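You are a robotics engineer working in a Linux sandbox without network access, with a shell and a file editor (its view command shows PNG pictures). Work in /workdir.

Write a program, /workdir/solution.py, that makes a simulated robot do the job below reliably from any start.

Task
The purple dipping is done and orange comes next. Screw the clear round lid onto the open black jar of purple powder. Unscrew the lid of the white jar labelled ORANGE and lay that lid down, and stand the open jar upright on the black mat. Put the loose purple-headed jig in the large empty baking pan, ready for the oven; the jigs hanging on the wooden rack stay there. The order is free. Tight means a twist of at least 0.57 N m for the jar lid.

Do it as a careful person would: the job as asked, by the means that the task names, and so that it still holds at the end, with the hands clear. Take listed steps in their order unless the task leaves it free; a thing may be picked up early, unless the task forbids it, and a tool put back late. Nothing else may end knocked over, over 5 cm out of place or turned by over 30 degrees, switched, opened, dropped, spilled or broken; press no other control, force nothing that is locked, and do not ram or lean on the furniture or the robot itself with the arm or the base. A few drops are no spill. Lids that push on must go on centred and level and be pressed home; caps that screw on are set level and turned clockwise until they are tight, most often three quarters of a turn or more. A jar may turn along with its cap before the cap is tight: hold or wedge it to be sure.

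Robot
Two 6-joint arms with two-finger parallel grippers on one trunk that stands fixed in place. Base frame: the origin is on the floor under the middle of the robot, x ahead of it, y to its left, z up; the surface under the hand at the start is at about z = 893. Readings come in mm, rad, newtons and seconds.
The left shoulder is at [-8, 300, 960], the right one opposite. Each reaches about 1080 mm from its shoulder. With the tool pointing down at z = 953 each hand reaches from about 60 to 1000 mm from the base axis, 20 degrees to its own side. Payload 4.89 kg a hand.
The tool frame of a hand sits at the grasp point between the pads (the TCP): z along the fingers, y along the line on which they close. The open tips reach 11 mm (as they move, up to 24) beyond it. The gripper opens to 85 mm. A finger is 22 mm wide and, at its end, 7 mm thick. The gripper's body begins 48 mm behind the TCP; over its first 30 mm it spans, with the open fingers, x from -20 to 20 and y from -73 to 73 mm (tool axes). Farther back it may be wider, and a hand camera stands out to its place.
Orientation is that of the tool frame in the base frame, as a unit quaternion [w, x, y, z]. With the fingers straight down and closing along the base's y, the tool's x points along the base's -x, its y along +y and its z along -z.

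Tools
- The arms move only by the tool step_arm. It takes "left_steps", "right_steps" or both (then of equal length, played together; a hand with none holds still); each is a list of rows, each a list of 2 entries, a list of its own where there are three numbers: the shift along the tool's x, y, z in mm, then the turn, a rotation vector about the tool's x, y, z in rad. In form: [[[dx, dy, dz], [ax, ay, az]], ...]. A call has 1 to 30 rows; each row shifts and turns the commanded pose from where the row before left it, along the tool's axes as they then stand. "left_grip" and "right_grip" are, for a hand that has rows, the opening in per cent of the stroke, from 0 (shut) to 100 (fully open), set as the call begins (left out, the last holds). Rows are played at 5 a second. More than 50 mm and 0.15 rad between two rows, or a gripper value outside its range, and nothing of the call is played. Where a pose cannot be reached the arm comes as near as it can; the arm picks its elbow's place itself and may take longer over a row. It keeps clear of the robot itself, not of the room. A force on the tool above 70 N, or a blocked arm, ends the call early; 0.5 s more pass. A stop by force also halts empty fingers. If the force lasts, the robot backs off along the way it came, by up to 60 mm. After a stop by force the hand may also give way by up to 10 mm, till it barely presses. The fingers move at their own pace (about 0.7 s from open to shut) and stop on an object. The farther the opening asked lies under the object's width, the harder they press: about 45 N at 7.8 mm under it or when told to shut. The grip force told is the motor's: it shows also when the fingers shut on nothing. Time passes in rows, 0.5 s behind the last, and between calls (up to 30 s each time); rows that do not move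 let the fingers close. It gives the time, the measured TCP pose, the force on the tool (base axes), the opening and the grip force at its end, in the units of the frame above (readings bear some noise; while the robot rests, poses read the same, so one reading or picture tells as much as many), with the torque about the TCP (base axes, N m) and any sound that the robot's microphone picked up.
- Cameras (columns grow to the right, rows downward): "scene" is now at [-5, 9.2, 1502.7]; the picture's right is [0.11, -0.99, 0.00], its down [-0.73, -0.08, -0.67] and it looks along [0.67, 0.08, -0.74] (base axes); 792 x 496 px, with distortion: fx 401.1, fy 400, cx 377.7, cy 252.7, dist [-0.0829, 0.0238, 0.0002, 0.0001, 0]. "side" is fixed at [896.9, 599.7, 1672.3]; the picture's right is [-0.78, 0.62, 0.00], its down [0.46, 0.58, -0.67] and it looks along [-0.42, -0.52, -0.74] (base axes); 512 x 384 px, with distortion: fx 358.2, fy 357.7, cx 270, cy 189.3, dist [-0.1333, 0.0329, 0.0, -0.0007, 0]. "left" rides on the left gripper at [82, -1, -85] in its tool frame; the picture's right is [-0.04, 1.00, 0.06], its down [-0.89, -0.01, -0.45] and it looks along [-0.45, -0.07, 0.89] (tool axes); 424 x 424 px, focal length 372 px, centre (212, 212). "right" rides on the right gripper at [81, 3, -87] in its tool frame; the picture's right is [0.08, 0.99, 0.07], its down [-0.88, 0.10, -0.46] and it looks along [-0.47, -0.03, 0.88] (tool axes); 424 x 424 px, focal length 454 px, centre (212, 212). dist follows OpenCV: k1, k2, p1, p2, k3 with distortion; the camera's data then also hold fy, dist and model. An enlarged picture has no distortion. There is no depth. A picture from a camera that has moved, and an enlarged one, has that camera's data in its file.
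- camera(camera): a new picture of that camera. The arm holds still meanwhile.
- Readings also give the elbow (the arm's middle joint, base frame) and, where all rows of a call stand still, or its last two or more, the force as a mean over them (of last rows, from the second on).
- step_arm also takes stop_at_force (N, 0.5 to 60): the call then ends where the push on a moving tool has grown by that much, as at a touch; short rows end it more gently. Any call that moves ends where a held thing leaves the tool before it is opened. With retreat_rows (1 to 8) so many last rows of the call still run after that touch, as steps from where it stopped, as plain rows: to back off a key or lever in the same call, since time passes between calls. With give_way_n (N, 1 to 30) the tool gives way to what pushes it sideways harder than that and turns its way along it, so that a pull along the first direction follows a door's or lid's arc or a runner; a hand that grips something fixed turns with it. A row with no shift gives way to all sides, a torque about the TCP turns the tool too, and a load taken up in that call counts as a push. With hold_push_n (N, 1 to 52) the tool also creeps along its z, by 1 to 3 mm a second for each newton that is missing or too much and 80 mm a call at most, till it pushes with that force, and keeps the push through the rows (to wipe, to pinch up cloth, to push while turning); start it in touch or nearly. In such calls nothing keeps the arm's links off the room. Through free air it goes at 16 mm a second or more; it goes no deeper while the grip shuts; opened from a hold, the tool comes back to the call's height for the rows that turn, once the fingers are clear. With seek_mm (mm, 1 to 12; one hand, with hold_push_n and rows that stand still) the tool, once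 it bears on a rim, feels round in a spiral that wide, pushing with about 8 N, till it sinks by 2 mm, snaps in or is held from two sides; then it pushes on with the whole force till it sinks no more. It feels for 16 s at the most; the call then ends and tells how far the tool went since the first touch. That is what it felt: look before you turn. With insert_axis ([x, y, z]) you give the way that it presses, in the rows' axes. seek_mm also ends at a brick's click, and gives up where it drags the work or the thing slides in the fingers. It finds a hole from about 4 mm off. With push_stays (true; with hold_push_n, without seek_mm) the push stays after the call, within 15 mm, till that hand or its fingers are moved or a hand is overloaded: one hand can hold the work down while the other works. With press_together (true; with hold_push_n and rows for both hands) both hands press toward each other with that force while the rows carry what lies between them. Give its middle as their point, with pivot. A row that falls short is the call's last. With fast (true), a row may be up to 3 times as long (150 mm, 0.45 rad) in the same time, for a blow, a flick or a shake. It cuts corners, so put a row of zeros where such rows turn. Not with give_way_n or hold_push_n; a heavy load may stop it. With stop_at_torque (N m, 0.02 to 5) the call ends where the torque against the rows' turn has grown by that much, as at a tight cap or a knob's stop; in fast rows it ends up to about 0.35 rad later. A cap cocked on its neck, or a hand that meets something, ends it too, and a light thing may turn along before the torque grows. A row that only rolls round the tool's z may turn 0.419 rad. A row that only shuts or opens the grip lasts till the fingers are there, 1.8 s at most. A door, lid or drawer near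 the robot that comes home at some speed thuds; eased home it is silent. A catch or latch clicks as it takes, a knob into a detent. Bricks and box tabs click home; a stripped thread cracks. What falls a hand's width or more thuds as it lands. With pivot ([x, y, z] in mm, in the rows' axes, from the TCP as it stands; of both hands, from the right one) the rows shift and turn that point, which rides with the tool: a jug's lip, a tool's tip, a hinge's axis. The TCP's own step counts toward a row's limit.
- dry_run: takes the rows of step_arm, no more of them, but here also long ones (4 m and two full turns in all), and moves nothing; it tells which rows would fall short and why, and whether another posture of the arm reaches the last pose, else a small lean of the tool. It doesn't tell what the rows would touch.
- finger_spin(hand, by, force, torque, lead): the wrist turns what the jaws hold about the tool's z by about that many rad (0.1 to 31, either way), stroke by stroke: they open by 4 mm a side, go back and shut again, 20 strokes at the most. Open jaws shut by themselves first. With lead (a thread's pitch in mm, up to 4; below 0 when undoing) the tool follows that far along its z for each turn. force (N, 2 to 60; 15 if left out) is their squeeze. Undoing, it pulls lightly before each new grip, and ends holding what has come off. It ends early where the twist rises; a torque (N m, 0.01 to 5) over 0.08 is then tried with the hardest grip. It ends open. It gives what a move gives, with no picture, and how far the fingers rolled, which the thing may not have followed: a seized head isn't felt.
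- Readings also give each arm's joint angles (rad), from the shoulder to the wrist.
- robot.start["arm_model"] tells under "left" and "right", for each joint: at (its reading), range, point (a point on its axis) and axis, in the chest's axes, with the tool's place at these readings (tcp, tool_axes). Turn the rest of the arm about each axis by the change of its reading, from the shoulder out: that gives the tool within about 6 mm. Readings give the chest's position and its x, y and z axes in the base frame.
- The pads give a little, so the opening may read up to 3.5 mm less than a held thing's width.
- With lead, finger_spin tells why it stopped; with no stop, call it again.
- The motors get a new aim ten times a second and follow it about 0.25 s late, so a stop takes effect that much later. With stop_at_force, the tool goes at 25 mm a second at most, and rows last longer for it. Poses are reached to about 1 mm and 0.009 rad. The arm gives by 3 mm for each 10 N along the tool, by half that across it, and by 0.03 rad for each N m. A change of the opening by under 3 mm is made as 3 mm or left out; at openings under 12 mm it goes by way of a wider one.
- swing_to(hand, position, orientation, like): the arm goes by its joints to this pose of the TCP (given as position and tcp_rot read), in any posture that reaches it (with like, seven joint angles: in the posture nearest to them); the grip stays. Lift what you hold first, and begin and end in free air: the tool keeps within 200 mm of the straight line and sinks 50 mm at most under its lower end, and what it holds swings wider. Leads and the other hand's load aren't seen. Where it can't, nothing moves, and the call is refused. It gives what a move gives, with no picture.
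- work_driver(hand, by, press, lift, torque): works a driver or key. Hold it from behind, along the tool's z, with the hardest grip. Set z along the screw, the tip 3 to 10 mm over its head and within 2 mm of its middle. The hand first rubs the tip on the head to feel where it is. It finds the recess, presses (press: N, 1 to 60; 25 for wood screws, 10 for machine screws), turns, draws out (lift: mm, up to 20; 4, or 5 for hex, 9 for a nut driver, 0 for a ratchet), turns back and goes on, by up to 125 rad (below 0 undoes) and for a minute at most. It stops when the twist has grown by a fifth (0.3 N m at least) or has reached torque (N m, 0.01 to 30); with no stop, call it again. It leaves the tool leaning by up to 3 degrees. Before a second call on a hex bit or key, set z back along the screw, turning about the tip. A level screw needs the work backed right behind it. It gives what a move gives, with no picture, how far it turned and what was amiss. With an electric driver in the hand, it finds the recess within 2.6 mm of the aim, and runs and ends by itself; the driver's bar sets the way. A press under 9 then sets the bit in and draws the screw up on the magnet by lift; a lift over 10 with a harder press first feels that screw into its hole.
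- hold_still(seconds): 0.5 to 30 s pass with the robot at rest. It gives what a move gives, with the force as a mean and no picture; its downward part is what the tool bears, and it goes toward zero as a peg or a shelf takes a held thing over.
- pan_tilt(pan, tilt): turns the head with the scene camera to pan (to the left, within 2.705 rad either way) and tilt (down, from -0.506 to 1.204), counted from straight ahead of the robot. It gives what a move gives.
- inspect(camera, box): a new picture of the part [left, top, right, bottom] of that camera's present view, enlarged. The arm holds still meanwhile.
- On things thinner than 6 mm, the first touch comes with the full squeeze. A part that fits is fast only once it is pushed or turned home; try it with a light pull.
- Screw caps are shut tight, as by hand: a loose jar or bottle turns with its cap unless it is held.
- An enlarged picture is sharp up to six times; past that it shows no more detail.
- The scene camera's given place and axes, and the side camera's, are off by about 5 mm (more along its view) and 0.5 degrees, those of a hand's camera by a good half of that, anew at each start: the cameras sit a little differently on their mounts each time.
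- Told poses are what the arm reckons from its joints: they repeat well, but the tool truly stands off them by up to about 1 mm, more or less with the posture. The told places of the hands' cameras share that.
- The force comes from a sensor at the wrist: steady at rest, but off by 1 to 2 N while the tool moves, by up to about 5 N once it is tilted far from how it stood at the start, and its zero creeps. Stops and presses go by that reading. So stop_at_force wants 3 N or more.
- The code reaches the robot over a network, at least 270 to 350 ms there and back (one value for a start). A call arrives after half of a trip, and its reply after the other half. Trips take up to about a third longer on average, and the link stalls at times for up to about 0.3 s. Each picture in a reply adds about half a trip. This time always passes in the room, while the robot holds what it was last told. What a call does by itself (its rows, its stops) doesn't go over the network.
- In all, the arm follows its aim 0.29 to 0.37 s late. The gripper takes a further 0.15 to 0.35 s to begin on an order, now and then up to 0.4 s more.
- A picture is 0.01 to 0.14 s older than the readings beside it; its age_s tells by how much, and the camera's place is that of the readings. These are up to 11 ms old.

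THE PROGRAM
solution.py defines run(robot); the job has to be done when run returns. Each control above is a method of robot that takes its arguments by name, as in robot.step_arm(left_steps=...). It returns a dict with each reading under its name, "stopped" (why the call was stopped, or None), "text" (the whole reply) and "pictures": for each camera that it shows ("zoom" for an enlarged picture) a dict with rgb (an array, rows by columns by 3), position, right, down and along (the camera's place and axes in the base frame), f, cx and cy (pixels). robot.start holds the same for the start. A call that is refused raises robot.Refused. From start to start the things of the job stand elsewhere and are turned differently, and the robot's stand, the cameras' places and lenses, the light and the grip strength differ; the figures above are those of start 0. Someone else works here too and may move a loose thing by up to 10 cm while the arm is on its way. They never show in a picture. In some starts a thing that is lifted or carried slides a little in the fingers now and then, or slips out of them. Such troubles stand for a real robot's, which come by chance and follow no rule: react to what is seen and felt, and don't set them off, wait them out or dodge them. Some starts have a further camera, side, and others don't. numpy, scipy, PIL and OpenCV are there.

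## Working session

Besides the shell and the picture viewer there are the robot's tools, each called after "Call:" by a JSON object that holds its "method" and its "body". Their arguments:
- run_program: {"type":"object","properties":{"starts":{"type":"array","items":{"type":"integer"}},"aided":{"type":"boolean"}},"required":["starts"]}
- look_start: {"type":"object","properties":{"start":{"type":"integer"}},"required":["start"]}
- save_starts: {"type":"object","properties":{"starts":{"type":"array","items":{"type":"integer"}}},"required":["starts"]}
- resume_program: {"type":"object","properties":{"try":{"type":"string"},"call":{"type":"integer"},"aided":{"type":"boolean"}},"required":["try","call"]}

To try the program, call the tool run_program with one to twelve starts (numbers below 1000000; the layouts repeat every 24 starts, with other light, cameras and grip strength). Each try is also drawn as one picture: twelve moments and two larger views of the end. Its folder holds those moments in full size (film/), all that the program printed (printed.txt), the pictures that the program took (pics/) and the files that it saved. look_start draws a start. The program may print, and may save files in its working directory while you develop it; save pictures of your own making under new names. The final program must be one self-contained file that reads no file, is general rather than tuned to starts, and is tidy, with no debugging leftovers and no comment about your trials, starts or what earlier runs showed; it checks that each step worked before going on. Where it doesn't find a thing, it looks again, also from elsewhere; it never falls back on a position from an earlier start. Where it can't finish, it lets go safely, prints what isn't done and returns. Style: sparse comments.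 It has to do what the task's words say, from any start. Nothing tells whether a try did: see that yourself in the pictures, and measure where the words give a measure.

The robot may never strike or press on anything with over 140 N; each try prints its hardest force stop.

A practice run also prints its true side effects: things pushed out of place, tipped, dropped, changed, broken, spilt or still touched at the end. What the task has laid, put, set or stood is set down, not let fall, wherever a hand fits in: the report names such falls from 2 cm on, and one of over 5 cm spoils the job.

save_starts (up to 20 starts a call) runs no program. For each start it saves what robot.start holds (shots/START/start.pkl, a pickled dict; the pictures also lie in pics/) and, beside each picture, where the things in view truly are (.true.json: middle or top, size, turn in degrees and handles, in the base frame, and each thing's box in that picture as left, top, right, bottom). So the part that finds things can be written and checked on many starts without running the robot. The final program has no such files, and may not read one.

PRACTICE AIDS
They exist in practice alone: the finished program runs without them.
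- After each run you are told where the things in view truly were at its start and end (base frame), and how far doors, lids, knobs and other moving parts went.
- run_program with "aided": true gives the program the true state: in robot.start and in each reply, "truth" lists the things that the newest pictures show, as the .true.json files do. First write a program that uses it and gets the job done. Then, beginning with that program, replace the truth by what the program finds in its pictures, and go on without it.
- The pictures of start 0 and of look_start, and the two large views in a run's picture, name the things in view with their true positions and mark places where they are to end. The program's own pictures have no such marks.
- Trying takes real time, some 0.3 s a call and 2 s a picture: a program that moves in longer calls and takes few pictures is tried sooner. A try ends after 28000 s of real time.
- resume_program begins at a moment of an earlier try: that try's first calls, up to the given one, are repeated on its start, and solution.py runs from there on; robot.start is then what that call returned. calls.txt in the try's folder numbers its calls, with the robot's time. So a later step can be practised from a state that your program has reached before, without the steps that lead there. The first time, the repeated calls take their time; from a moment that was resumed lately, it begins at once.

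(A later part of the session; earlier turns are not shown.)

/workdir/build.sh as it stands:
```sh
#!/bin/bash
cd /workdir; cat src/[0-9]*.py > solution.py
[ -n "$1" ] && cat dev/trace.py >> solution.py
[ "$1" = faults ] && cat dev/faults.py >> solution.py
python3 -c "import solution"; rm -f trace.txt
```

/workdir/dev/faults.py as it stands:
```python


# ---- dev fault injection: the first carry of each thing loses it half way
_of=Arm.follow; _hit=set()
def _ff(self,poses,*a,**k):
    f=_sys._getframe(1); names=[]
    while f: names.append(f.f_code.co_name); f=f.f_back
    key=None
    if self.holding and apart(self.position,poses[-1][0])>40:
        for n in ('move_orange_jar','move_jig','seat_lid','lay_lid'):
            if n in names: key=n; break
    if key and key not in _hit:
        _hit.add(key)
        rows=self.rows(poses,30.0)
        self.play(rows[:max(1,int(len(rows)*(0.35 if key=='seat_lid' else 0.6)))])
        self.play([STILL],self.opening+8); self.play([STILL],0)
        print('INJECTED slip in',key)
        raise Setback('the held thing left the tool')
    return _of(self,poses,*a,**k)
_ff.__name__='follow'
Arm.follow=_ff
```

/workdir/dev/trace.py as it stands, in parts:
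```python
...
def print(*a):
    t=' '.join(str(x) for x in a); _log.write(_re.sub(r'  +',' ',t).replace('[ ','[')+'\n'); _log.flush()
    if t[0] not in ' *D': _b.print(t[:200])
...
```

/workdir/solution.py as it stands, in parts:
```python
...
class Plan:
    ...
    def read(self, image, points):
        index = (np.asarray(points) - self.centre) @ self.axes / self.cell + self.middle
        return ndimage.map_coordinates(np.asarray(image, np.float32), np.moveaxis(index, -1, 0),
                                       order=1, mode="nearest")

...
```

Call:
{"method": "run_program", "body": {"starts": [120,127]}}

```text
start 120: the program ran to its end; ended at 547 s after 236 calls; force stops 0; side effects: none; picture: runs/036_start120/film.png
truly, at the start (base frame, mm): powder paint jar middle [523.0, -172.0, 930.0], turned 94.0 degrees; powder paint jar middle [591.0, -389.0, 928.0], turned -175.0 degrees; black bench mat top [616.0, -109.0, 895.0], turned 178.0 degrees; freshly painted jig middle [704.0, -356.0, 898.0], turned 179.0 degrees; baking pan middle [562.0, 284.0, 901.0], turned 6.0 degrees; jar lid middle [591.0, -389.0, 960.0], turned -175.0 degrees; tweezers leg middle [518.0, -316.0, 900.0], turned to -0.0 degrees (shut 0.0, open 4.0); long tweezers middle [529.0, -310.0, 900.0], turned -11.0 degrees; spare masking pin middle [547.0, -278.0, 897.0], turned -99.0 degrees; spare masking pin middle [538.0, -237.0, 897.0], turned -96.0 degrees; flat parts box lid middle [705.0, -265.0, 912.0], turned to -0.0 degrees (shut 0.0, open 150.0); jar lid middle [505.0, -41.0, 901.0], turned 178.0 degrees; flat parts box middle [704.0, -262.0, 901.0], turned -149.0 degrees; split ring middle [710.0, -268.0, 900.0], turned 178.0 degrees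; left oven door middle [737.0, -611.0, 1066.0], turned to 0.0 degrees (shut 0.0, open 105.0); split ring middle [737.0, -257.0, 900.0], turned 178.0 degrees
truly, at the end (base frame, mm): powder paint jar middle [523.0, -172.0, 930.0], turned 93.0 degrees; powder paint jar middle [547.0, -50.0, 930.0], turned -175.0 degrees; black bench mat top [616.0, -109.0, 895.0], turned 178.0 degrees; freshly painted jig middle [560.0, 284.0, 901.0], turned 175.0 degrees; baking pan middle [562.0, 284.0, 901.0], turned 6.0 degrees; tweezers leg middle [518.0, -316.0, 900.0], turned to -0.0 degrees (shut 0.0, open 4.0); long tweezers middle [529.0, -310.0, 900.0], turned -11.0 degrees; spare masking pin middle [547.0, -278.0, 897.0], turned -99.0 degrees; jar lid middle [523.0, -172.0, 963.0], turned -93.0 degrees; spare masking pin middle [538.0, -237.0, 897.0], turned -96.0 degrees; forceps handle middle [607.0, 553.0, 895.0], turned to -0.0 degrees (shut 0.0, open 30.0); locking forceps middle [618.0, 579.0, 895.0], turned 122.0 degrees; jig with eyes middle [642.0, -710.0, 1239.0], turned 149.0 degrees; fan switch middle [447.0, 639.0, 801.0], turned to -0.0 degrees (shut 0.0, open 50.0)
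truly, parts that move: tweezers leg turns from 0 (shut) to 4 (open) degrees: -0 at the start, -0 to -0 on the way, -0 at the end; flat parts box lid turns from 0 (shut) to 150 (open) degrees: -0 at the start, -0 to -0 on the way, -0 at the end; left oven door turns from 0 (shut) to 105 (open) degrees: 0 at the start, 0 to 0 on the way, 0 at the end; forceps handle turns from 0 (shut) to 30 (open) degrees: -0 at the start, -0 to -0 on the way, -0 at the end; foam-lined jig box lid turns from 0 (shut) to 150 (open) degrees: -0 at the start, -0 to -0 on the way, -0 at the end; fan switch turns from 0 (shut) to 50 (open) degrees: -0 at the start, -0 to -0 on the way, -0 at the end
The purple jar is shut with 0.83 N m.
Setback in open_orange_jar: INJECTED white lid back
Setback in open_orange_jar: the lid is back on the jar

start 127: the program ran to its end; ended at 597 s after 262 calls; force stops 0; side effects: none; picture: runs/036_start127/film.png
truly, at the start (base frame, mm): powder paint jar middle [551.0, -56.0, 874.0], turned -170.0 degrees; powder paint jar middle [671.0, -267.0, 871.0], turned -176.0 degrees; black bench mat top [658.0, 7.0, 843.0], turned -178.0 degrees; freshly painted jig middle [753.0, -203.0, 845.0], turned -177.0 degrees; baking pan middle [551.0, 407.0, 848.0], turned 150.0 degrees; jar lid middle [671.0, -267.0, 900.0], turned -176.0 degrees; left oven door middle [799.0, -425.0, 1004.0], turned to 0.0 degrees (shut 0.0, open 105.0); jar lid middle [556.0, 59.0, 848.0], turned -178.0 degrees; tweezers leg middle [574.0, -170.0, 847.0], turned to -0.0 degrees (shut 0.0, open 4.0); long tweezers middle [582.0, -162.0, 847.0], turned 6.0 degrees; powder paint jar middle [941.0, -431.0, 1185.0], turned -166.0 degrees; jar lid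 middle [941.0, -431.0, 1213.0], turned -166.0 degrees; wooden jig rack middle [656.0, -642.0, 1077.0], turned -117.0 degrees; spare masking pin middle [610.0, -147.0, 844.0], turned -94.0 degrees; spare masking pin middle [576.0, -14.0, 844.0], turned -70.0 degrees; skirted bass jig middle [932.0, -431.0, 1238.0], turned -178.0 degrees
truly, at the end (base frame, mm): powder paint jar middle [550.0, -57.0, 874.0], turned -170.0 degrees; powder paint jar middle [609.0, 121.0, 874.0], turned -175.0 degrees; black bench mat top [658.0, 7.0, 843.0], turned -178.0 degrees; freshly painted jig middle [554.0, 412.0, 848.0], turned 178.0 degrees; baking pan middle [551.0, 407.0, 848.0], turned 150.0 degrees; forceps handle middle [587.0, 518.0, 842.0], turned to -0.0 degrees (shut 0.0, open 30.0); locking forceps middle [584.0, 543.0, 842.0], turned 149.0 degrees; jig with eyes middle [674.0, -616.0, 1167.0], turned 153.0 degrees; jig with eyes middle [651.0, -662.0, 1167.0], turned 153.0 degrees; extinguisher strap middle [471.0, -801.0, 1082.0], turned to 0.0 degrees (shut 0.0, open 110.0); wooden jig rack middle [656.0, -642.0, 1077.0], turned -117.0 degrees; jig with eyes middle [722.0, -519.0, 1167.0], turned 153.0 degrees; fan switch middle [459.0, 652.0, 755.0], turned to -0.0 degrees (shut 0.0, open 50.0); fire extinguisher middle [453.0, -837.0, 1075.0], turned -178.0 degrees; tweezers leg middle [574.0, -170.0, 847.0], turned to -0.0 degrees (shut 0.0, open 4.0)
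truly, parts that move: left oven door turns from 0 (shut) to 105 (open) degrees: 0 at the start, 0 to 0 on the way, 0 at the end; tweezers leg turns from 0 (shut) to 4 (open) degrees: -0 at the start, -0 to -0 on the way, -0 at the end; forceps handle turns from 0 (shut) to 30 (open) degrees: -0 at the start, -0 to -0 on the way, -0 at the end; extinguisher strap turns from 0 (shut) to 110 (open) degrees: 0 at the start, 0 to 0 on the way, 0 at the end; fan switch turns from 0 (shut) to 50 (open) degrees: -0 at the start, -0 to -0 on the way, -0 at the end; foam-lined jig box lid turns from 0 (shut) to 150 (open) degrees: -0 at the start, -0 to -0 on the way, -0 at the end; flat parts box lid turns from 0 (shut) to 150 (open) degrees: -0 at the start, -0 to -0 on the way, -0 at the end
The purple jar is shut with 0.93 N m.
Setback in open_orange_jar: INJECTED white lid back
Setback in open_orange_jar: the lid is back on the jar
```

```bash
cd /workdir && ./build.sh; for s in 120 127; do grep -A200 "is back on" runs/036_start$s/trace.txt | grep -E "r (comes_off|unscrew)|feel Disc" | head -9 | cut -c1-130; done
```

```text
* feel Disc[552.8 -50.3 970.1] r35.5 s1.00 
 413.7 r unscrew<open_orange_jar [547.3 -50.7 1001.3] az 258 gap 80.7/0 F [0.2 0.4 0.3] Tz -0.01 
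 415.7 r unscrew<open_orange_jar [547.5 -49.4 977.5] az 258 gap 80.7/0 F [-0.4 0.6 0.5] Tz -0.01 
 435.7 r comes_off<unscrew<open_orange_jar [548.1 -49.6 982.4] az 230 gap 65.5/80 F [0.2 0.8 -0.5] Tz -0.02 
 438.3 r comes_off<unscrew<open_orange_jar [547.9 -49.7 997.9] az 230 gap 65.5/80 F [-0.3 1. -0.7] Tz -0.02 
* feel Disc[612.4 121.2 908.7] r30.2 s0.83 
 423.8 r unscrew<open_orange_jar [609.5 122.1 940.4] az 276 gap 74.5/0 F [-0.1 -0.6 0.2] Tz 0.06 
 425.7 r unscrew<open_orange_jar [609.4 121.1 919.1] az 276 gap 74.5/0 F [-0.4 -0.5 0.4] Tz 0.05 
 443.7 r comes_off<unscrew<open_orange_jar [609.1 120.9 921.7] az 248 gap 57.5/55 F [-0.2 -0.3 -0.4] Tz 0.02 
 446.2 r comes_off<unscrew<open_orange_jar [609. 121. 937.1] az 248 gap 57.5/55 F [-0.3 -0.5 -0.5] Tz 0.01 
```

```bash
cd /workdir && ./build.sh && wc -l solution.py && awk 'length>120' solution.py | wc -l && python3 -m pyflakes solution.py; python3 -c "import ast;ast.parse(open('solution.py').read());print('ok')"; grep -n "open(\|truth\|pickle\|#" solution.py | head -60
```

```text
1172 solution.py
0
ok
19:TIGHT = 0.8  # N m, with a margin over the 0.57 asked
21:# First guesses; the true sizes are seen and felt.
37:# Geometry
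113:# Pictures
184:# Finding things
374:# Arms
539:# The workplace
572:        # The line of sight meets the bare spot however high the mat truly lies.
813:# The job
890:    # Purple jar
970:    # Orange jar
1073:    # Jig
1144:        # After a miss the grip is shifted, in case a finger came down on a neighbour.
python3.13: No module named pyflakes
```

```bash
cd /workdir && sed -n 1,520p solution.py
```

```text
"""Shuts the purple jar, opens the orange jar on the mat and lays the purple jig in the baking pan.

Lengths are in mm, angles in rad, places in the base frame.
"""
from dataclasses import dataclass, replace
from itertools import islice

import cv2
import numpy as np
from scipy import ndimage, optimize
from scipy.sparse.csgraph import dijkstra
from scipy.spatial.transform import Rotation

DEG = np.pi / 180
UP = np.array([0.0, 0.0, 1.0])
DOWNWARD = 90 * DEG
HOLD_DIP = 25 * DEG
STROKE = 28 * DEG
TIGHT = 0.8  # N m, with a margin over the 0.57 asked

# First guesses; the true sizes are seen and felt.
JAR_HEIGHT = 66.0
LID_HEIGHT = 11.0
LID_WALL = 3.4
JIG_LENGTH = 55.0
PAN_HEIGHT = 12.0

TRAVEL_HEIGHT = 125.0
CARRY_HEIGHT = 34.0
EASY_REACH = 860.0


class Setback(Exception):
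    """A step did not work out."""


# Geometry

def turn(axis, angle):
    return cv2.Rodrigues(np.asarray(axis, float) * angle)[0]


def rotvec(matrix):
    return Rotation.from_matrix(matrix).as_rotvec()


def heading(angle):
    return np.array([np.cos(angle), np.sin(angle), 0.0])


def bearing(v):
    return np.arctan2(v[1], v[0])


def apart(a, b):
    return np.linalg.norm(np.asarray(a)[..., :2] - np.asarray(b)[..., :2], axis=-1)


def at_height(p, z):
    return np.array([p[0], p[1], z], float)


@dataclass
class Disc:
    centre: np.ndarray
    radius: float
    score: float = 0.0

    def seen_at(self, pic, z):
        """The disc on level z that looks the same in the picture."""
        eye = np.asarray(pic["position"])
        scale = (z - eye[2]) / (self.centre[2] - eye[2])
        return Disc(eye + scale * (self.centre - eye), scale * self.radius, self.score)


@dataclass
class Jig:
    centre: np.ndarray
    hook: float
    score: float = 0.0


@dataclass
class Rect:
    centre: np.ndarray
    half: np.ndarray
    angle: float
    score: float = 0.0

    def depth(self, points):
        """How far the points lie inside the edge."""
        local = (np.asarray(points)[..., :2] - self.centre[:2]) @ turn(UP, self.angle)[:2, :2]
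        return (self.half - np.abs(local)).min(-1)

    def point(self, a, b):
        return self.centre + turn(UP, self.angle) @ [a, b, 0.0]


def route(start, goal, points, price):
    """The cheapest way in short legs between the points; None if there is none."""
    nodes = np.vstack([start, goal, points])
    lengths, prices = apart(nodes[None], nodes[:, None]) + 0.01, price(nodes)
    legs = np.where(lengths < 35, lengths * (prices[None] + prices[:, None]), 0)
    distances, onward = dijkstra(legs, indices=1, return_predecessors=True)
    if np.isinf(distances[0]):
        return None
    way = [0]
    while way[-1] != 1:
        way.append(onward[way[-1]])
    return nodes[way]


# Pictures

def project(pic, points):
    d = np.asarray(points, float) - pic["position"]
    depth = np.maximum(d @ pic["along"], 1.0)
    x, y = d @ pic["right"] / depth, d @ pic["down"] / depth
    if pic.get("dist") is not None:
        k1, k2, p1, p2, k3 = pic["dist"]
        r2 = np.minimum(x * x + y * y, 3.0)
        s = 1 + r2 * (k1 + r2 * (k2 + r2 * k3))
        x, y = (x * s + 2 * p1 * x * y + p2 * (r2 + 2 * x * x),
                y * s + 2 * p2 * x * y + p1 * (r2 + 2 * y * y))
    return np.stack([pic["f"] * x + pic["cx"], pic.get("fy", pic["f"]) * y + pic["cy"]], -1)


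def colours_at(pic, points):
    """Colours of a grid of points, and which of them are in the picture."""
    uv = (project(pic, points) - 0.5).astype(np.float32)
    rows, cols = pic["rgb"].shape[:2]
    seen = (uv >= 0).all(-1) & (uv[..., 0] <= cols - 1) & (uv[..., 1] <= rows - 1)
    rgb = cv2.remap(np.asarray(pic["rgb"], np.float32), uv, None, cv2.INTER_LINEAR,
                    borderMode=cv2.BORDER_REPLICATE)
    return rgb, seen


def balanced(pic, rgb):
    """Logarithms of colours, counted from the picture's commonest colour."""
    return np.log(rgb + 12.0) - np.median(np.log(pic["rgb"][::4, ::4] + 12.0), axis=(0, 1))


def blur(image, sigma):
    return cv2.GaussianBlur(np.asarray(image, np.float32), (0, 0), sigma)


class Plan:
    """A picture redrawn on a level plane: rows run along its x, columns along its y."""

    def __init__(self, pic, centre, half, cell, angle=0.0):
        self.pic, self.cell = pic, cell
        self.centre = np.array(centre, float)
        self.axes = turn(UP, angle)[:, :2]
        self.middle = np.round(np.broadcast_to(half, 2) / cell).astype(int)
        self.points = self.place(np.moveaxis(np.indices(2 * self.middle + 1), 0, -1))
        self.rgb, self.seen = colours_at(pic, self.points)

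    def place(self, index):
        return self.centre + (np.asarray(index) - self.middle) * self.cell @ self.axes.T

    def read(self, image, points):
        index = (np.asarray(points) - self.centre) @ self.axes / self.cell + self.middle
        return ndimage.map_coordinates(np.asarray(image, np.float32), np.moveaxis(index, -1, 0),
                                       order=1, mode="nearest")

    def log_rgb(self, sigma):
        return balanced(self.pic, blur(self.rgb, sigma / self.cell))

    def light(self, sigma):
        return self.log_rgb(sigma).mean(-1)

    def morph(self, image, operation, width):
        size = int(width / self.cell) // 2 * 2 + 1
        kernel = cv2.getStructuringElement(cv2.MORPH_ELLIPSE, (size, size))
        return cv2.morphologyEx(np.asarray(image, np.float32), operation, kernel)

    def edges(self, sigma, weak):
        """Edge directions as complex doubled angles; their length nears one well above `weak`."""
        gx, gy = np.gradient(self.log_rgb(sigma), self.cell, axis=(0, 1))
        field = ((gx + 1j * gy) ** 2).mean(-1)
        return field / (np.abs(field) + weak ** 2) * self.seen


# Finding things

def bench_height(pics, lowest, highest):
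    """The level on which the pictures agree best."""
    def agreement(z):
        views = []
        for pic in pics:
            plan = Plan(pic, [640, 0, z], (260, 520), 2.5)
            slope = np.hypot(*np.gradient(plan.light(2.5)))
            slope = slope / (slope + 0.05)
            views.append((blur(slope, 1.5) - blur(slope, 6), plan.seen))
        total = 0.0
        for i, (a, seen_a) in enumerate(views):
            for b, seen_b in views[:i]:
                both = seen_a & seen_b
                total += (a * b)[both].sum() / (np.linalg.norm(a[both]) * np.linalg.norm(b[both]) + 20)
        return total

    rough = max(np.arange(lowest, highest, 8.0), key=agreement)
    return max(rough + np.arange(-6.0, 7.0, 2.0), key=agreement)


def outline_scores(plan, field, outline, directions):
    """How well an outline (complex offsets) centred on each cell matches the edge field."""
    rows, cols = (np.round(part / plan.cell).astype(int) for part in (outline.real, outline.imag))
    half = max(np.abs(rows).max(), np.abs(cols).max())
    kernel = np.zeros((2 * half + 1,) * 2, complex)
    np.add.at(kernel, (rows + half, cols + half), directions / len(outline))
    return sum(cv2.filter2D(part(field).astype(np.float32), -1, part(kernel).astype(np.float32),
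                            borderType=cv2.BORDER_CONSTANT) for part in (np.real, np.imag))


def rect_outline(a, b, angle):
    t = np.linspace(-0.9, 0.9, 80)
    points = np.r_[a + 1j * b * t, -a + 1j * b * t, a * t + 1j * b, a * t - 1j * b]
    return points * np.exp(1j * angle), np.repeat([1, -1, 1j, -1j], len(t)) * np.exp(1j * angle)


def fit_rect(plan, field, power, halves, angles):
    """The rectangle that best follows a field of outward normals raised to `power`."""
    soft = blur(field.real, 1.3) + 1j * blur(field.imag, 1.3)
    guesses = []
    for angle in angles:
        for a, b in halves:
            outline, normals = rect_outline(a, b, angle)
            scores = outline_scores(plan, soft, outline, normals ** power)
            peak = np.unravel_index(scores.argmax(), scores.shape)
            guesses.append((scores[peak], *plan.place(peak)[:2], a, b, 100 * angle))

    def misfit(v, image):
        outline, normals = rect_outline(v[2], v[3], v[4] / 100)
        points = np.c_[v[0] + outline.real, v[1] + outline.imag, np.zeros(len(outline))]
        values = plan.read(image.real, points) + 1j * plan.read(image.imag, points)
        return -(values * np.conj(normals ** power)).real.mean()

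    fits = [optimize.minimize(misfit, guess[1:], args=(soft,), method="Nelder-Mead", options={
        "initial_simplex": guess[1:] + np.r_[np.zeros((1, 5)), 4 * np.eye(5)], "xatol": 0.2})
        for guess in sorted(guesses)[-4:]]
    v = min(fits, key=lambda fit: fit.fun).x
    return Rect(at_height(v, plan.centre[2]), v[2:4], v[4] / 100, -misfit(v, field))


def find_mat(pic, z):
    plan = Plan(pic, [660, -30, z], (350, 520), 3.0)
    gx, gy = np.gradient(plan.light(2.0), plan.cell)
    field = (gx + 1j * gy) / (np.hypot(gx, gy) + 0.015) * plan.seen
    halves = [(a, a * ratio) for a in np.arange(146, 196, 6) for ratio in (1.2, 1.24, 1.28, 1.32, 1.36)]
    mat = fit_rect(plan, field, 1, halves, np.arange(-15, 16, 2.5) * DEG)
    return mat if mat.score > 0.35 else None


def find_pans(pic, around, half):
    plan = Plan(pic, around, half, 2.5)
    halves = [(a, a * ratio) for a in np.arange(116, 158, 6) for ratio in (0.66, 0.7, 0.74)]
    pan = fit_rect(plan, plan.edges(2.0, 0.03), 2, halves, np.arange(0, 180, 4) * DEG)
    return [pan] if pan.score > 0.5 else []


def find_discs(plan, radii, least):
    field = plan.edges(0.9 * plan.cell, 0.012)
    ring = np.exp(1j * np.linspace(0, 2 * np.pi, 360, endpoint=False))
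    scores = np.stack([outline_scores(plan, field, r * ring, ring ** 2) for r in radii])
    best = scores.max(0)
    peaks = np.argwhere((best == ndimage.maximum_filter(best, int(24 / plan.cell))) & (best > least))
    discs = [Disc(plan.place(i), radii[scores[:, i[0], i[1]].argmax()], best[tuple(i)]) for i in peaks]
    return sorted(discs, key=lambda disc: -disc.score)


def fit_far_edge(pic, disc):
    """Refines a disc on the side away from the camera, where no wall confuses its outline."""
    angles = bearing(disc.centre - pic["position"]) + np.linspace(-100, 100, 101) * DEG
    rays = np.c_[np.cos(angles), np.sin(angles), np.zeros(len(angles))]
    offsets = np.arange(-80, 81) * 0.1
    rgb, seen = colours_at(pic, disc.centre + rays[:, None] * (disc.radius + offsets)[:, None])
    slope = ndimage.gaussian_filter(np.sqrt(rgb), (0.7, 3, 0), order=(0, 1, 0), mode="nearest")
    strength = np.sqrt(np.linalg.norm(slope, axis=-1)) * seen
    basis = np.c_[rays[:, :2], np.ones(len(rays))]
    trials = np.mgrid[-3.6:3.7:0.3, -3.6:3.7:0.3, -2.1:2.8:0.3].reshape(3, -1).T
    columns = np.clip(np.round(trials @ basis.T * 10).astype(int) + 80, 0, 160)
    shift = trials[strength[np.arange(len(rays)), columns].sum(1).argmax()]
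    near = np.abs(offsets - (basis @ shift)[:, None]) < 0.9
    edge = offsets[(strength * near).argmax(1)]
    for _ in range(8):
        weight = (strength * near).max(1) / (1 + ((edge - basis @ shift) / 0.25) ** 2)
        shift = np.linalg.lstsq(basis * weight[:, None], edge * weight, rcond=None)[0]
    share = np.mean(np.abs(edge - basis @ shift) < 0.4)
    return Disc(disc.centre + at_height(shift, 0), disc.radius + shift[2], share)


def slide(before, after, lid):
    """How far a lid has risen in the hand between two pictures of that hand's camera."""
    def edges(pic, rise):
        plan = Plan(dict(before, rgb=pic["rgb"]), lid.centre + rise * UP, lid.radius + 4, 0.6)
        return plan.edges(0.9, 0.03) * (apart(plan.points, lid.centre) < lid.radius + 4)

    first = edges(before, 0)
    return max(np.arange(-10, 20, 0.5), key=lambda rise: np.vdot(first, edges(after, rise)).real)


def wall_colours(pic, disc):
    """Colours of the wall that a jar with this top would show to the camera."""
    angles = bearing(pic["position"] - disc.centre) + np.linspace(-80, 80, 41) * DEG
    ring = disc.centre + 0.9 * disc.radius * np.array([heading(angle) for angle in angles])
    return balanced(pic, colours_at(pic, ring[:, None] - np.arange(16, 54, 1.5)[:, None] * UP)[0])


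def shows_orange(pic, disc):
    red, green, blue = np.moveaxis(wall_colours(pic, disc), -1, 0)
    return np.mean((red - green > 0.25) & (red - blue > 0.55)) > 0.003


def face_colours(pic, disc):
    plan = Plan(pic, disc.centre, disc.radius, 1.0)
    return plan.log_rgb(0.8)[apart(plan.points, disc.centre) < 0.85 * disc.radius]


def is_lid(pic, disc):
    dim, bright = np.percentile(face_colours(pic, disc).mean(-1), [10, 90])
    return disc.radius > 25.5 and dim > 0.1 and bright - dim < 0.22


def is_purple_mouth(pic, disc):
    colours = face_colours(pic, disc)
    red, green, blue = np.median(colours, 0)
    dim, bright = np.percentile(colours.mean(-1), [10, 90])
    return (blue - green > 0.08 and red - green > -0.25 and bright - dim > 0.18
            and np.median(wall_colours(pic, disc)) < green - 0.15)


def find_tops(plan, test):
    return [disc for disc in find_discs(plan, np.arange(22, 39, 0.8), 0.66) if not test or test(plan.pic, disc)]


def find_jigs(plan):
    """Small purple blobs; the thin collar points from the head to the hook."""
    red, green, blue = np.moveaxis(plan.log_rgb(0.7), -1, 0)
    violet = np.clip(np.minimum(blue - green, 3 * (red - green) + 0.2), 0, None)
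    violet = plan.morph(violet, cv2.MORPH_TOPHAT, 26) * plan.seen
    heads = blur(plan.morph(violet, cv2.MORPH_OPEN, 6), 2 / plan.cell)
    jigs = []
    for peak in np.argwhere((heads == ndimage.maximum_filter(heads, int(40 / plan.cell))) & (heads > 0.2)):
        strength = heads[tuple(peak)]
        labels = ndimage.label(np.maximum(violet, heads) > 0.5 * strength)[0]
        blob = ndimage.binary_fill_holes(labels == labels[tuple(peak)])
        thickness = ndimage.distance_transform_edt(blob) * plan.cell
        head = plan.points[thickness > 0.7 * thickness.max()].mean(0)
        points = plan.points[blob]
        span = apart(points, head)
        if 3.5 < thickness.max() < 11 and span.max() < 30:
            collar = points[span > 0.85 * span.max()].mean(0)
            jigs.append(Jig(head, bearing(collar - head), strength))
    return sorted(jigs, key=lambda jig: -jig.score)


def free_room(plan, mat):
    """Distance from each cell to the nearest thing on the mat or its edge, and to the nearest bulky thing."""
    inside = (mat.depth(plan.points) > 0) & plan.seen
    light = plan.light(1.3)
    level = np.percentile(light[inside], 35)
    bare = inside & (np.abs(light - level) < 0.2)
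    ground = (blur(light * bare, 25 / plan.cell) + 0.01 * level) / (blur(bare, 25 / plan.cell) + 0.01)
    taken = np.abs(light - ground) > 0.2
    labels, _ = ndimage.label(taken)
    taken &= np.bincount(labels.ravel())[labels] * plan.cell ** 2 > 60
    solid = ndimage.binary_fill_holes(taken & (mat.depth(plan.points) > 10))
    bulky = taken & (plan.morph(plan.morph(solid, cv2.MORPH_OPEN, 78), cv2.MORPH_DILATE, 36) > 0)
    bulky[-1] = True
    return [ndimage.distance_transform_edt(free) * plan.cell for free in (inside & ~taken, ~bulky)]


# Arms

STILL = [[0.0, 0.0, 0.0], [0.0, 0.0, 0.0]]


def tool(azimuth, dip):
    """Tool axes with the fingers `dip` below level; pointing down, the camera stands out to `azimuth`."""
    z = np.cos(dip) * heading(azimuth) - np.sin(dip) * UP
    y = heading(azimuth - 90 * DEG)
    return np.stack([np.cross(y, z), y, z], 1)


def tip_reach(opening):
    """How far the fingertips stand beyond the TCP."""
    return np.sqrt(57.15 ** 2 - (opening / 2 - 5.3) ** 2) - 32.4


def hand_balls(position, azimuth, dip, opening):
    """Centres and radii of balls that cover the hand."""
    finger = ((opening / 2 + 2, 5, 12), (opening / 2 + 10, -25, 16), (opening / 4 + 32, -60, 21))
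    balls = np.array([(0, side * y, z, r) for y, z, r in finger for side in (-1, 1)]
                     + [(0, 0, -70, 25), (-40, 0, -102, 20), (0, 0, -125, 40), (0, 0, -180, 42), (0, 0, -242, 60)])
    return position + balls[:, :3] @ tool(azimuth, dip).T, balls[:, 3]


def gap_to_jars(centres, radii, jars):
    gaps = [np.hypot(np.maximum(apart(centres, jar.centre) - jar.radius, 0),
                     np.maximum(centres[:, 2] - jar.centre[2], 0)) - radii for jar in jars]
    return np.min(gaps, initial=100.0)


class Arm:
    def __init__(self, robot, readings, side):
        self.robot, self.readings, self.side = robot, readings, side
        self.outward = 1 if side == "left" else -1
        self.camera_error = np.zeros(3)
        model = readings["arm_model"][side]
        chest, origin = np.array(readings["chest axes"]), np.array(readings["chest position"])
        self.rest, self.limits = np.array(model["at"]), np.array(model["range"]).T
        self.pivots, self.axes = np.array(model["point"]) @ chest + origin, np.array(model["axis"]) @ chest
        self.rest_pose = np.array(model["tcp"]) @ chest + origin, (np.array(model["tool_axes"]) @ chest).T

    def reading(self, name):
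        return np.array(self.readings[f"{self.side}_{name}"], float)

    @property
    def position(self):
        return self.reading("position")

    @property
    def frame(self):
        return Rotation.from_quat(np.roll(self.reading("tcp_rot"), -1)).as_matrix()

    @property
    def azimuth(self):
        return (bearing(self.frame[:, 1]) + 90 * DEG) % (360 * DEG)

    @property
    def dip(self):
        return np.arctan2(-self.frame[2, 2], self.frame[2, 0])

    @property
    def opening(self):
        return float(self.reading("finger_gap"))

    @property
    def tips(self):
        return self.position[2] - tip_reach(self.opening)

    @property
    def holding(self):
        return self.opening > 2.5 and self.reading("finger_force") > 8

    def forward(self, joints):
        rot, shift, pivots, axes = np.eye(3), np.zeros(3), [], []
        for pivot, axis, angle in zip(self.pivots, self.axes, joints - self.rest):
            pivots.append(rot @ pivot + shift)
            axes.append(rot @ axis)
            step = turn(axis, angle)
            shift, rot = shift + rot @ (pivot - step @ pivot), rot @ step
        return rot @ self.rest_pose[0] + shift, rot @ self.rest_pose[1], np.array(pivots), np.array(axes)

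    def wrists_for(self, position, azimuth, dip):
        """Where the wrist joints lie in that pose; None if it is out of reach."""
        joints, frame = self.rest, tool(azimuth, dip)
        for _ in range(40):
            tcp, rot, pivots, axes = self.forward(joints)
            error = np.r_[(position - tcp) / 300, rotvec(frame @ rot.T)]
            if np.abs(error).max() < 2e-3:
                return pivots[4:6]
            jacobian = np.c_[np.cross(axes, tcp - pivots) / 300, axes].T * (self.limits[1] > self.limits[0])
            step = jacobian.T @ np.linalg.solve(jacobian @ jacobian.T + 1e-3 * np.eye(6), error)
            joints = np.clip(joints + step * min(1, 0.3 / np.abs(step).max()), *self.limits)
        return None

    def reaches(self, point, margin=6.0):
        farther = point + margin * heading(bearing(point - self.pivots[0])) + 50 * UP
        return self.wrists_for(farther, 180 * DEG, DOWNWARD) is not None

    def play(self, rows, opening=None, **options):
        """Plays rows and tells why they were stopped, if they were."""
        if opening is not None:
            options[self.side + "_grip"] = float(np.clip(opening / 0.85, 0, 100))
        for first in range(0, len(rows), 30):
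            self.readings.update(self.robot.step_arm(**{self.side + "_steps": rows[first:first + 30]}, **options))
            if self.readings["stopped"]:
                break
        return self.readings["stopped"]

    def rows(self, poses, stride=45.0, swing=0.14):
        """Rows through the poses, each given as (position, azimuth, dip)."""
        rows, last, frame = [], np.r_[self.position, self.azimuth, self.dip], self.frame
        for pose in poses:
            change = np.r_[pose] - last
            count = int(max(np.linalg.norm(change[:3]) / stride, np.linalg.norm(change[3:]) / swing)) + 1
            for _ in range(count):
                last = last + change / count
                after = tool(*last[3:])
                rows.append([(change[:3] / count @ frame).tolist(), rotvec(frame.T @ after).tolist()])
                frame = after
        return rows

    def follow(self, poses, opening=None, stride=45.0, slack=6.0, **options):
        stopped = self.play(self.rows(poses, stride), opening, **options)
        if not stopped and np.linalg.norm(self.position - poses[-1][0]) > 2.5:
            stopped = self.play([STILL] * 2)
        if stopped or np.linalg.norm(self.position - poses[-1][0]) > slack:
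            raise Setback(stopped or f"the {self.side} hand fell short")

    def settle(self, position):
        """Takes up what a move through free air has left of the way."""
        for _ in range(2):
            if np.linalg.norm(self.position - position) > 1.0:
                self.follow([(position, self.azimuth, self.dip)], stride=2.0)

    def at_level(self, z):
        return at_height(self.position, z), self.azimuth, DOWNWARD

    def grip(self, opening):
        stopped = self.play([STILL], opening)
        if stopped:
            raise Setback(stopped)

    def take(self, least, most):
        self.grip(0)
        if not (self.holding and least < self.opening < most):
            raise Setback(f"the {self.side} hand closed to {self.opening:.0f} mm")
```

```bash
cd /workdir && sed -n 520,815p solution.py
```

```text
            raise Setback(f"the {self.side} hand closed to {self.opening:.0f} mm")

    def touch(self, point, above, below):
        """Lowers the TCP toward `point`, gently from `above` it to `below` it, until the tool bears on something."""
        for height, stride in ((above, 5.0), (-below, 1.5)):
            goal = point + height * UP
            if goal[2] < self.position[2]:
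                stopped = self.play(self.rows([(goal, self.azimuth, DOWNWARD)], stride), stop_at_force=4.5)
                if stopped and "force" not in stopped:
                    raise Setback(stopped)
                if stopped:
                    return True
        return False

    def picture(self):
        pic = self.robot.camera(camera=self.side)["pictures"][self.side]
        return dict(pic, position=pic["position"] - self.frame @ self.camera_error)


# The workplace

class Bench:
    """What is known of the workplace, and how the hands find their way about it."""

    def __init__(self, robot):
        self.robot, self.readings = robot, dict(robot.start)
        self.left, self.right = (Arm(robot, self.readings, side) for side in ("left", "right"))
        self.z = self.overview = self.mat = self.mat_plan = self.room = self.bulk_room = None
        self.jars = {}
        self.doubts = []
        self.blocked_holds = []
        self.head_errors = []

    def survey(self):
        """Finds the mat and feels how high it lies."""
        hands = min(self.left.position[2], self.right.position[2])
        pics = [self.robot.camera(camera=name)["pictures"][name] for name in ("scene", "left", "right")]
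        self.z = bench_height(pics, hands - 480, hands - 90)
        self.park(straight_back=True)
        for pan in (0.03, 0.35, -0.3):
            self.robot.pan_tilt(pan=pan, tilt=float(np.arctan2(pics[0]["position"][2] - self.z, 620)))
            self.overview = self.robot.camera(camera="scene")["pictures"]["scene"]
            self.mat = find_mat(self.overview, self.z)
            if self.mat:
                break
        else:
            raise Setback("the mat is not in sight")
        pic = self.map_mat()
        room = self.room
        for jar in find_tops(Plan(pic, self.mat.centre + JAR_HEIGHT * UP, self.mat.half + 60, 1.3), is_purple_mouth):
            room = np.minimum(room, apart(self.mat_plan.points, jar.centre) - 100)
        bare = self.mat_plan.place(np.unravel_index(room.argmax(), room.shape))
        # The line of sight meets the bare spot however high the mat truly lies.
        rise = (pic["position"] - bare) / (pic["position"] - bare)[2]
        arm = self.right if self.right.reaches(bare - 60 * rise) else self.left
        bare = bare + tip_reach(0) * UP
        arm.follow([(at_height(bare + 60 * rise, bare[2] + 140), 180 * DEG, DOWNWARD)], 0)
        arm.follow([(bare + 60 * rise, 180 * DEG, DOWNWARD)], stride=5.0, stop_at_force=4.5)
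        if not arm.play(arm.rows([(bare - 60 * rise, 180 * DEG, DOWNWARD)], 3.0), stop_at_force=4.5):
            raise Setback("the mat was not felt")
        self.z = arm.tips
        self.park()
        self.mat = find_mat(pic, self.z)
        if not self.mat:
            raise Setback("the mat does not lie where it was felt")

    def rise(self, arm):
        if arm.position[2] < self.z + TRAVEL_HEIGHT - 5:
            arm.follow([(at_height(arm.position, self.z + TRAVEL_HEIGHT), arm.azimuth, arm.dip)], slack=30.0)

    def park(self, arms=None, straight_back=False):
        for arm in arms or (self.left, self.right):
            berth = np.array([330, 25 + 455 * arm.outward, self.z + 280])
            if apart(arm.position, berth) > 30:
                self.rise(arm)
                back = [(np.r_[berth[0], arm.position[1:]], arm.azimuth, arm.dip)] if straight_back else []
                arm.follow(back + [(berth, 180 * DEG, DOWNWARD)], 85, slack=30.0)

    def travel(self, arm, position, azimuth, opening):
        """Takes an empty hand to a place above the jars."""
        self.rise(arm)
        goal = at_height(position, max(position[2], self.z + TRAVEL_HEIGHT))
        arm.follow([(goal, azimuth, DOWNWARD)], opening, slack=15.0)

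    def zoom(self, centre, half):
        corners = centre + np.array([(a, b, c) for a in (-1, 1) for b in (-1, 1) for c in (0, 1)]) * (*half, 80)
        uv = np.clip(project(self.overview, corners), 0, self.overview["rgb"].shape[1::-1])
        box = [int(edge) for edge in (*uv.min(0), *uv.max(0))]
        pic = self.robot.inspect(camera="scene", box=box)["pictures"]["zoom"]
        error = np.median(self.head_errors, 0) if self.head_errors else np.zeros(3)
        return dict(pic, position=pic["position"] - error, head_error=error)

    def note_head_error(self, pic, guess, true):
        """Learns how the head camera is off from a thing that it saw and a hand has measured."""
        if "head_error" in pic:
            error = pic["head_error"] + guess.seen_at(pic, true.centre[2]).centre - true.centre
            if np.linalg.norm(error) < 30:
                self.head_errors.append(error)

    def map_mat(self):
        pic = self.zoom(self.mat.centre, self.mat.half + 40)
        if self.head_errors:
            self.mat = find_mat(pic, self.z) or self.mat
        self.mat_plan = Plan(pic, self.mat.centre, self.mat.half + 5, 1.0, self.mat.angle)
        self.room, self.bulk_room = free_room(self.mat_plan, self.mat)
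        return pic

    def views(self, side):
        """Pictures of the bench with their middles: the head's, nearest to `side` first, then the hands'."""
        self.park()
        sides = sorted((0, -1, 1), key=lambda s: abs(s - side))
        for s in sides:
            middle = self.mat.point(-30 * abs(s), s * (self.mat.half[1] + 130) + 40 * abs(s))
            yield self.zoom(middle, (230, 290)), middle
        for s in sides:
            arm = self.left if s > 0 else self.right
            middle = self.mat.point(0, s * (self.mat.half[1] + 90) + 90 * abs(s))
            for back in (190, 90):
                self.travel(arm, middle + [-back, 0, 280], 180 * DEG, 85)
                yield arm.picture(), middle
            self.park()

    def locate(self, name, side, finder, sure=lambda pic, thing: True):
        """The first good find and its picture; doubtful finds count only if there is no other."""
        doubtful = []
        for pic, middle in self.views(side):
            for thing in finder(pic, middle):
                failures = sum(apart(thing.centre, place) < 20 for place in self.doubts)
                if not failures and sure(pic, thing):
                    self.park()
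                    return thing, pic
                doubtful.append((failures + 2 * (not sure(pic, thing)), thing, pic))
        if not doubtful:
            raise Setback(f"the {name} is not in sight")
        return min(doubtful, key=lambda find: find[0])[1:]

    def locate_top(self, name, side, height, test, **options):
        def finder(pic, middle):
            tops = find_tops(Plan(pic, middle + height * UP, (290, 360), 1.3), test)
            return [top for top in tops if self.mat.depth(top.centre) > -220]
        return self.locate(name, side, finder, **options)

    def sight(self, arm, guess, azimuth, least=0.65):
        """Looks at a round top from straight above it."""
        self.travel(arm, guess.centre + 70 * UP, azimuth, 85)
        pic = arm.picture()
        for top in find_discs(Plan(pic, guess.centre, 90, 0.7), guess.radius + np.arange(-3.2, 4.5, 0.8), least):
            if apart(top.centre, guess.centre) < 45:
                return fit_far_edge(pic, top)
        self.doubts.append(guess.centre)
        raise Setback("a thing is not where it was seen")

    def measure(self, arm, guess, level_known=False):
        """Looks from several sides: the errors of the camera and of the level turn with the hand, and cancel."""
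        azimuths = (180 + arm.outward * np.array([45, -135, -45, 135])) * DEG
        for _ in range(3):
            views = []
            for azimuth in azimuths:
                views.append((self.sight(arm, guess, azimuth), arm.frame))
                views.sort(key=lambda view: -view[0].score)
                if len(views) > 1 and views[1][0].score > 0.85:
                    break
            (a, frame_a), (b, frame_b) = views[:2]
            error = np.r_[np.linalg.solve((frame_a - frame_b)[:2, :2], (a.centre - b.centre)[:2]), 0]
            top = Disc(at_height(a.centre - frame_a @ error, guess.centre[2]), (a.radius + b.radius) / 2)
            if apart(top.centre, guess.centre) < 9 and np.linalg.norm(error) < 11:
                if level_known:
                    arm.camera_error += error
                return top
            guess = top
        raise Setback("two views of a thing do not agree")

    def feel(self, arm, top, opening):
        """Finds the height of a jar's top with the fingertips."""
        point = top.centre + tip_reach(opening) * UP
        arm.follow([(point + 22 * UP, arm.azimuth, DOWNWARD)], opening)
        if not arm.touch(point, 14, 14):
            raise Setback("no jar was felt")
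        top = replace(top, centre=at_height(top.centre, arm.tips))
        arm.follow([arm.at_level(arm.position[2] + 8)])
        return top

    def other_jars(self, place):
        return [jar for jar in self.jars.values() if apart(jar.centre, place) > 25]

    def grasp_azimuth(self, arm, point, opening):
        """The turn of the hand that best keeps its fingers off the things around `point`."""
        def merit(azimuth):
            centres, radii = hand_balls(point + tip_reach(opening) * UP, azimuth, DOWNWARD, opening)
            room = np.where(self.mat.depth(centres[:2]) > 15, self.mat_plan.read(self.room, centres[:2]), 15)
            return (min(gap_to_jars(centres, radii, self.other_jars(point)), 20) + min(room.min(), 15)
                    - 2 * abs(azimuth - (180 - 80 * arm.outward) * DEG))
        return max(np.arange(80, 281, 10) * DEG, key=merit)

    def hold_pose(self, jar, azimuth, back=0.0):
        centre = at_height(jar.centre, max((self.z + jar.centre[2]) / 2 - 3, self.z + 29))
        return centre - 8 * heading(azimuth) - back * tool(azimuth, HOLD_DIP)[:, 2], azimuth, HOLD_DIP

    def plan_hold(self, arm, jar):
        """The clearest way for that arm to hold a jar from the side, as (clearance, azimuth)."""
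        def clearance(azimuth):
            wrists = arm.wrists_for(*self.hold_pose(jar, azimuth))
            if wrists is None or any(apart(place, jar.centre) < 30 and abs(angle - azimuth) < 15 * DEG
                                     for place, angle in self.blocked_holds):
                return -100.0
            behind = (wrists - self.mat.point(self.mat.half[0], 0)) @ heading(self.mat.angle)
            gaps = [wrists[:, 2].min() - self.z - 100, -20 - behind.max(), 30]
            for back in (0, 35, 70):
                centres, radii = hand_balls(*self.hold_pose(jar, azimuth, back), 85)
                over_bulk = np.maximum(self.mat_plan.read(self.bulk_room, centres), centres[:, 2] - self.z - 32)
                gaps += [gap_to_jars(centres, radii, self.other_jars(jar.centre)), (over_bulk - radii).min()]
            return min(gaps)

        square = (180 + 90 * arm.outward) * DEG
        options = [(clearance(azimuth), azimuth) for azimuth in square + np.arange(-48, 49, 6) * DEG]
        return max(options, key=lambda option: option[0] - 3 * abs(option[1] - square))

    def free_spots(self, radius, from_jars):
        """Places on the mat with that much room around them, roomiest first, each with its spare room."""
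        points, spare = self.mat_plan.points[::4, ::4], self.room[::4, ::4] - radius
        for jar in self.jars.values():
            spare = np.minimum(spare, apart(points, jar.centre) - from_jars)
        while spare.max() > 0:
            best = np.unravel_index(spare.argmax(), spare.shape)
            yield points[best], spare[best]
            spare = np.where(apart(points, points[best]) < 20, 0, spare)

    def plan_way(self, arm, goal):
        """A way around the jars that stays over bare mat as far as it can."""
        def price(points):
            room = np.where(self.mat.depth(points) > 0, self.mat_plan.read(self.room, points), 0)
            return 1 + 4 * np.exp(-room / 20) + 12 * np.exp(-self.mat_plan.read(self.bulk_room, points) / 20)

        ends = np.array([arm.position, goal])
        points = np.array([self.mat.point(a, b) for a in np.arange(10 - self.mat.half[0], self.mat.half[0] - 10, 15)
                           for b in np.arange(-600, 600, 15)])
        usable = (self.mat.depth(points) > min(self.mat.depth(ends).min(), 0) - 15) & (
            apart(points, arm.pivots[0]) < max(*apart(ends, arm.pivots[0]), EASY_REACH))
        for jar in self.jars.values():
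            usable &= apart(points, jar.centre) > min(*apart(ends, jar.centre), jar.radius + 64)
        return route(*ends, points[usable], price)

    def carry(self, arm, goal, azimuth):
        """Carries a held thing low, to above where the TCP is to be at `goal`."""
        way, z = self.plan_way(arm, goal), goal[2] + CARRY_HEIGHT
        if way is None:
            way, z = [arm.position, goal], goal[2] + TRAVEL_HEIGHT - 20
        if z < arm.position[2]:
            arm.follow([arm.at_level(z)], stride=5.0, stop_at_force=6)
        azimuths = np.linspace(arm.azimuth, azimuth, len(way))
        arm.follow([(at_height(p, z), angle, DOWNWARD) for p, angle in zip(way, azimuths)], stride=36.0)

    def set_down(self, arm, goal, leeway=8.0):
        if not arm.holding:
            raise Setback("the thing has slipped out of the fingers")
        if not arm.touch(goal, 10, 15) or arm.position[2] > goal[2] + leeway:
            raise Setback("the thing did not come to rest on the bench")
        arm.grip(arm.opening + 14)

    def hold(self, arm, jar):
        clearance, azimuth = self.plan_hold(arm, jar)
        if clearance < -8:
            raise Setback("there is no room to hold the jar")
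        ready = self.hold_pose(jar, azimuth, 70)
        self.blocked_holds.append((jar.centre, azimuth))
        arm.follow([(at_height(ready[0] - 60 * heading(azimuth), self.z + TRAVEL_HEIGHT + 10), azimuth, HOLD_DIP),
                    (ready[0] + 60 * UP, azimuth, HOLD_DIP), ready], 85)
        arm.follow([self.hold_pose(jar, azimuth)], stride=5.0, stop_at_force=8)
        self.blocked_holds.pop()
        arm.take(1.5 * jar.radius, 2.2 * jar.radius)
        return azimuth

    def let_go(self, arm):
        """Frees a hand, setting down what it carries, and takes it away."""
        if arm.dip < 60 * DEG:
            arm.grip(85)
            arm.follow([(arm.position - 70 * arm.frame[:, 2], arm.azimuth, arm.dip)], stride=15.0)
        elif arm.holding:
            arm.follow([arm.at_level(arm.position[2] + 2)])
            arm.touch(at_height(arm.position, self.z), 100, 0)
            arm.grip(arm.opening + 14)
        self.park([arm])

    def clear_hands(self):
        for arm in sorted((self.left, self.right), key=lambda arm: -arm.dip):
            for _ in range(3):
                try:
                    self.let_go(arm)
                    break
                except (Setback, self.robot.Refused) as trouble:
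                    print(f"The {arm.side} hand is not clear yet: {trouble}")


# The job

def grip_point(top, depth):
```

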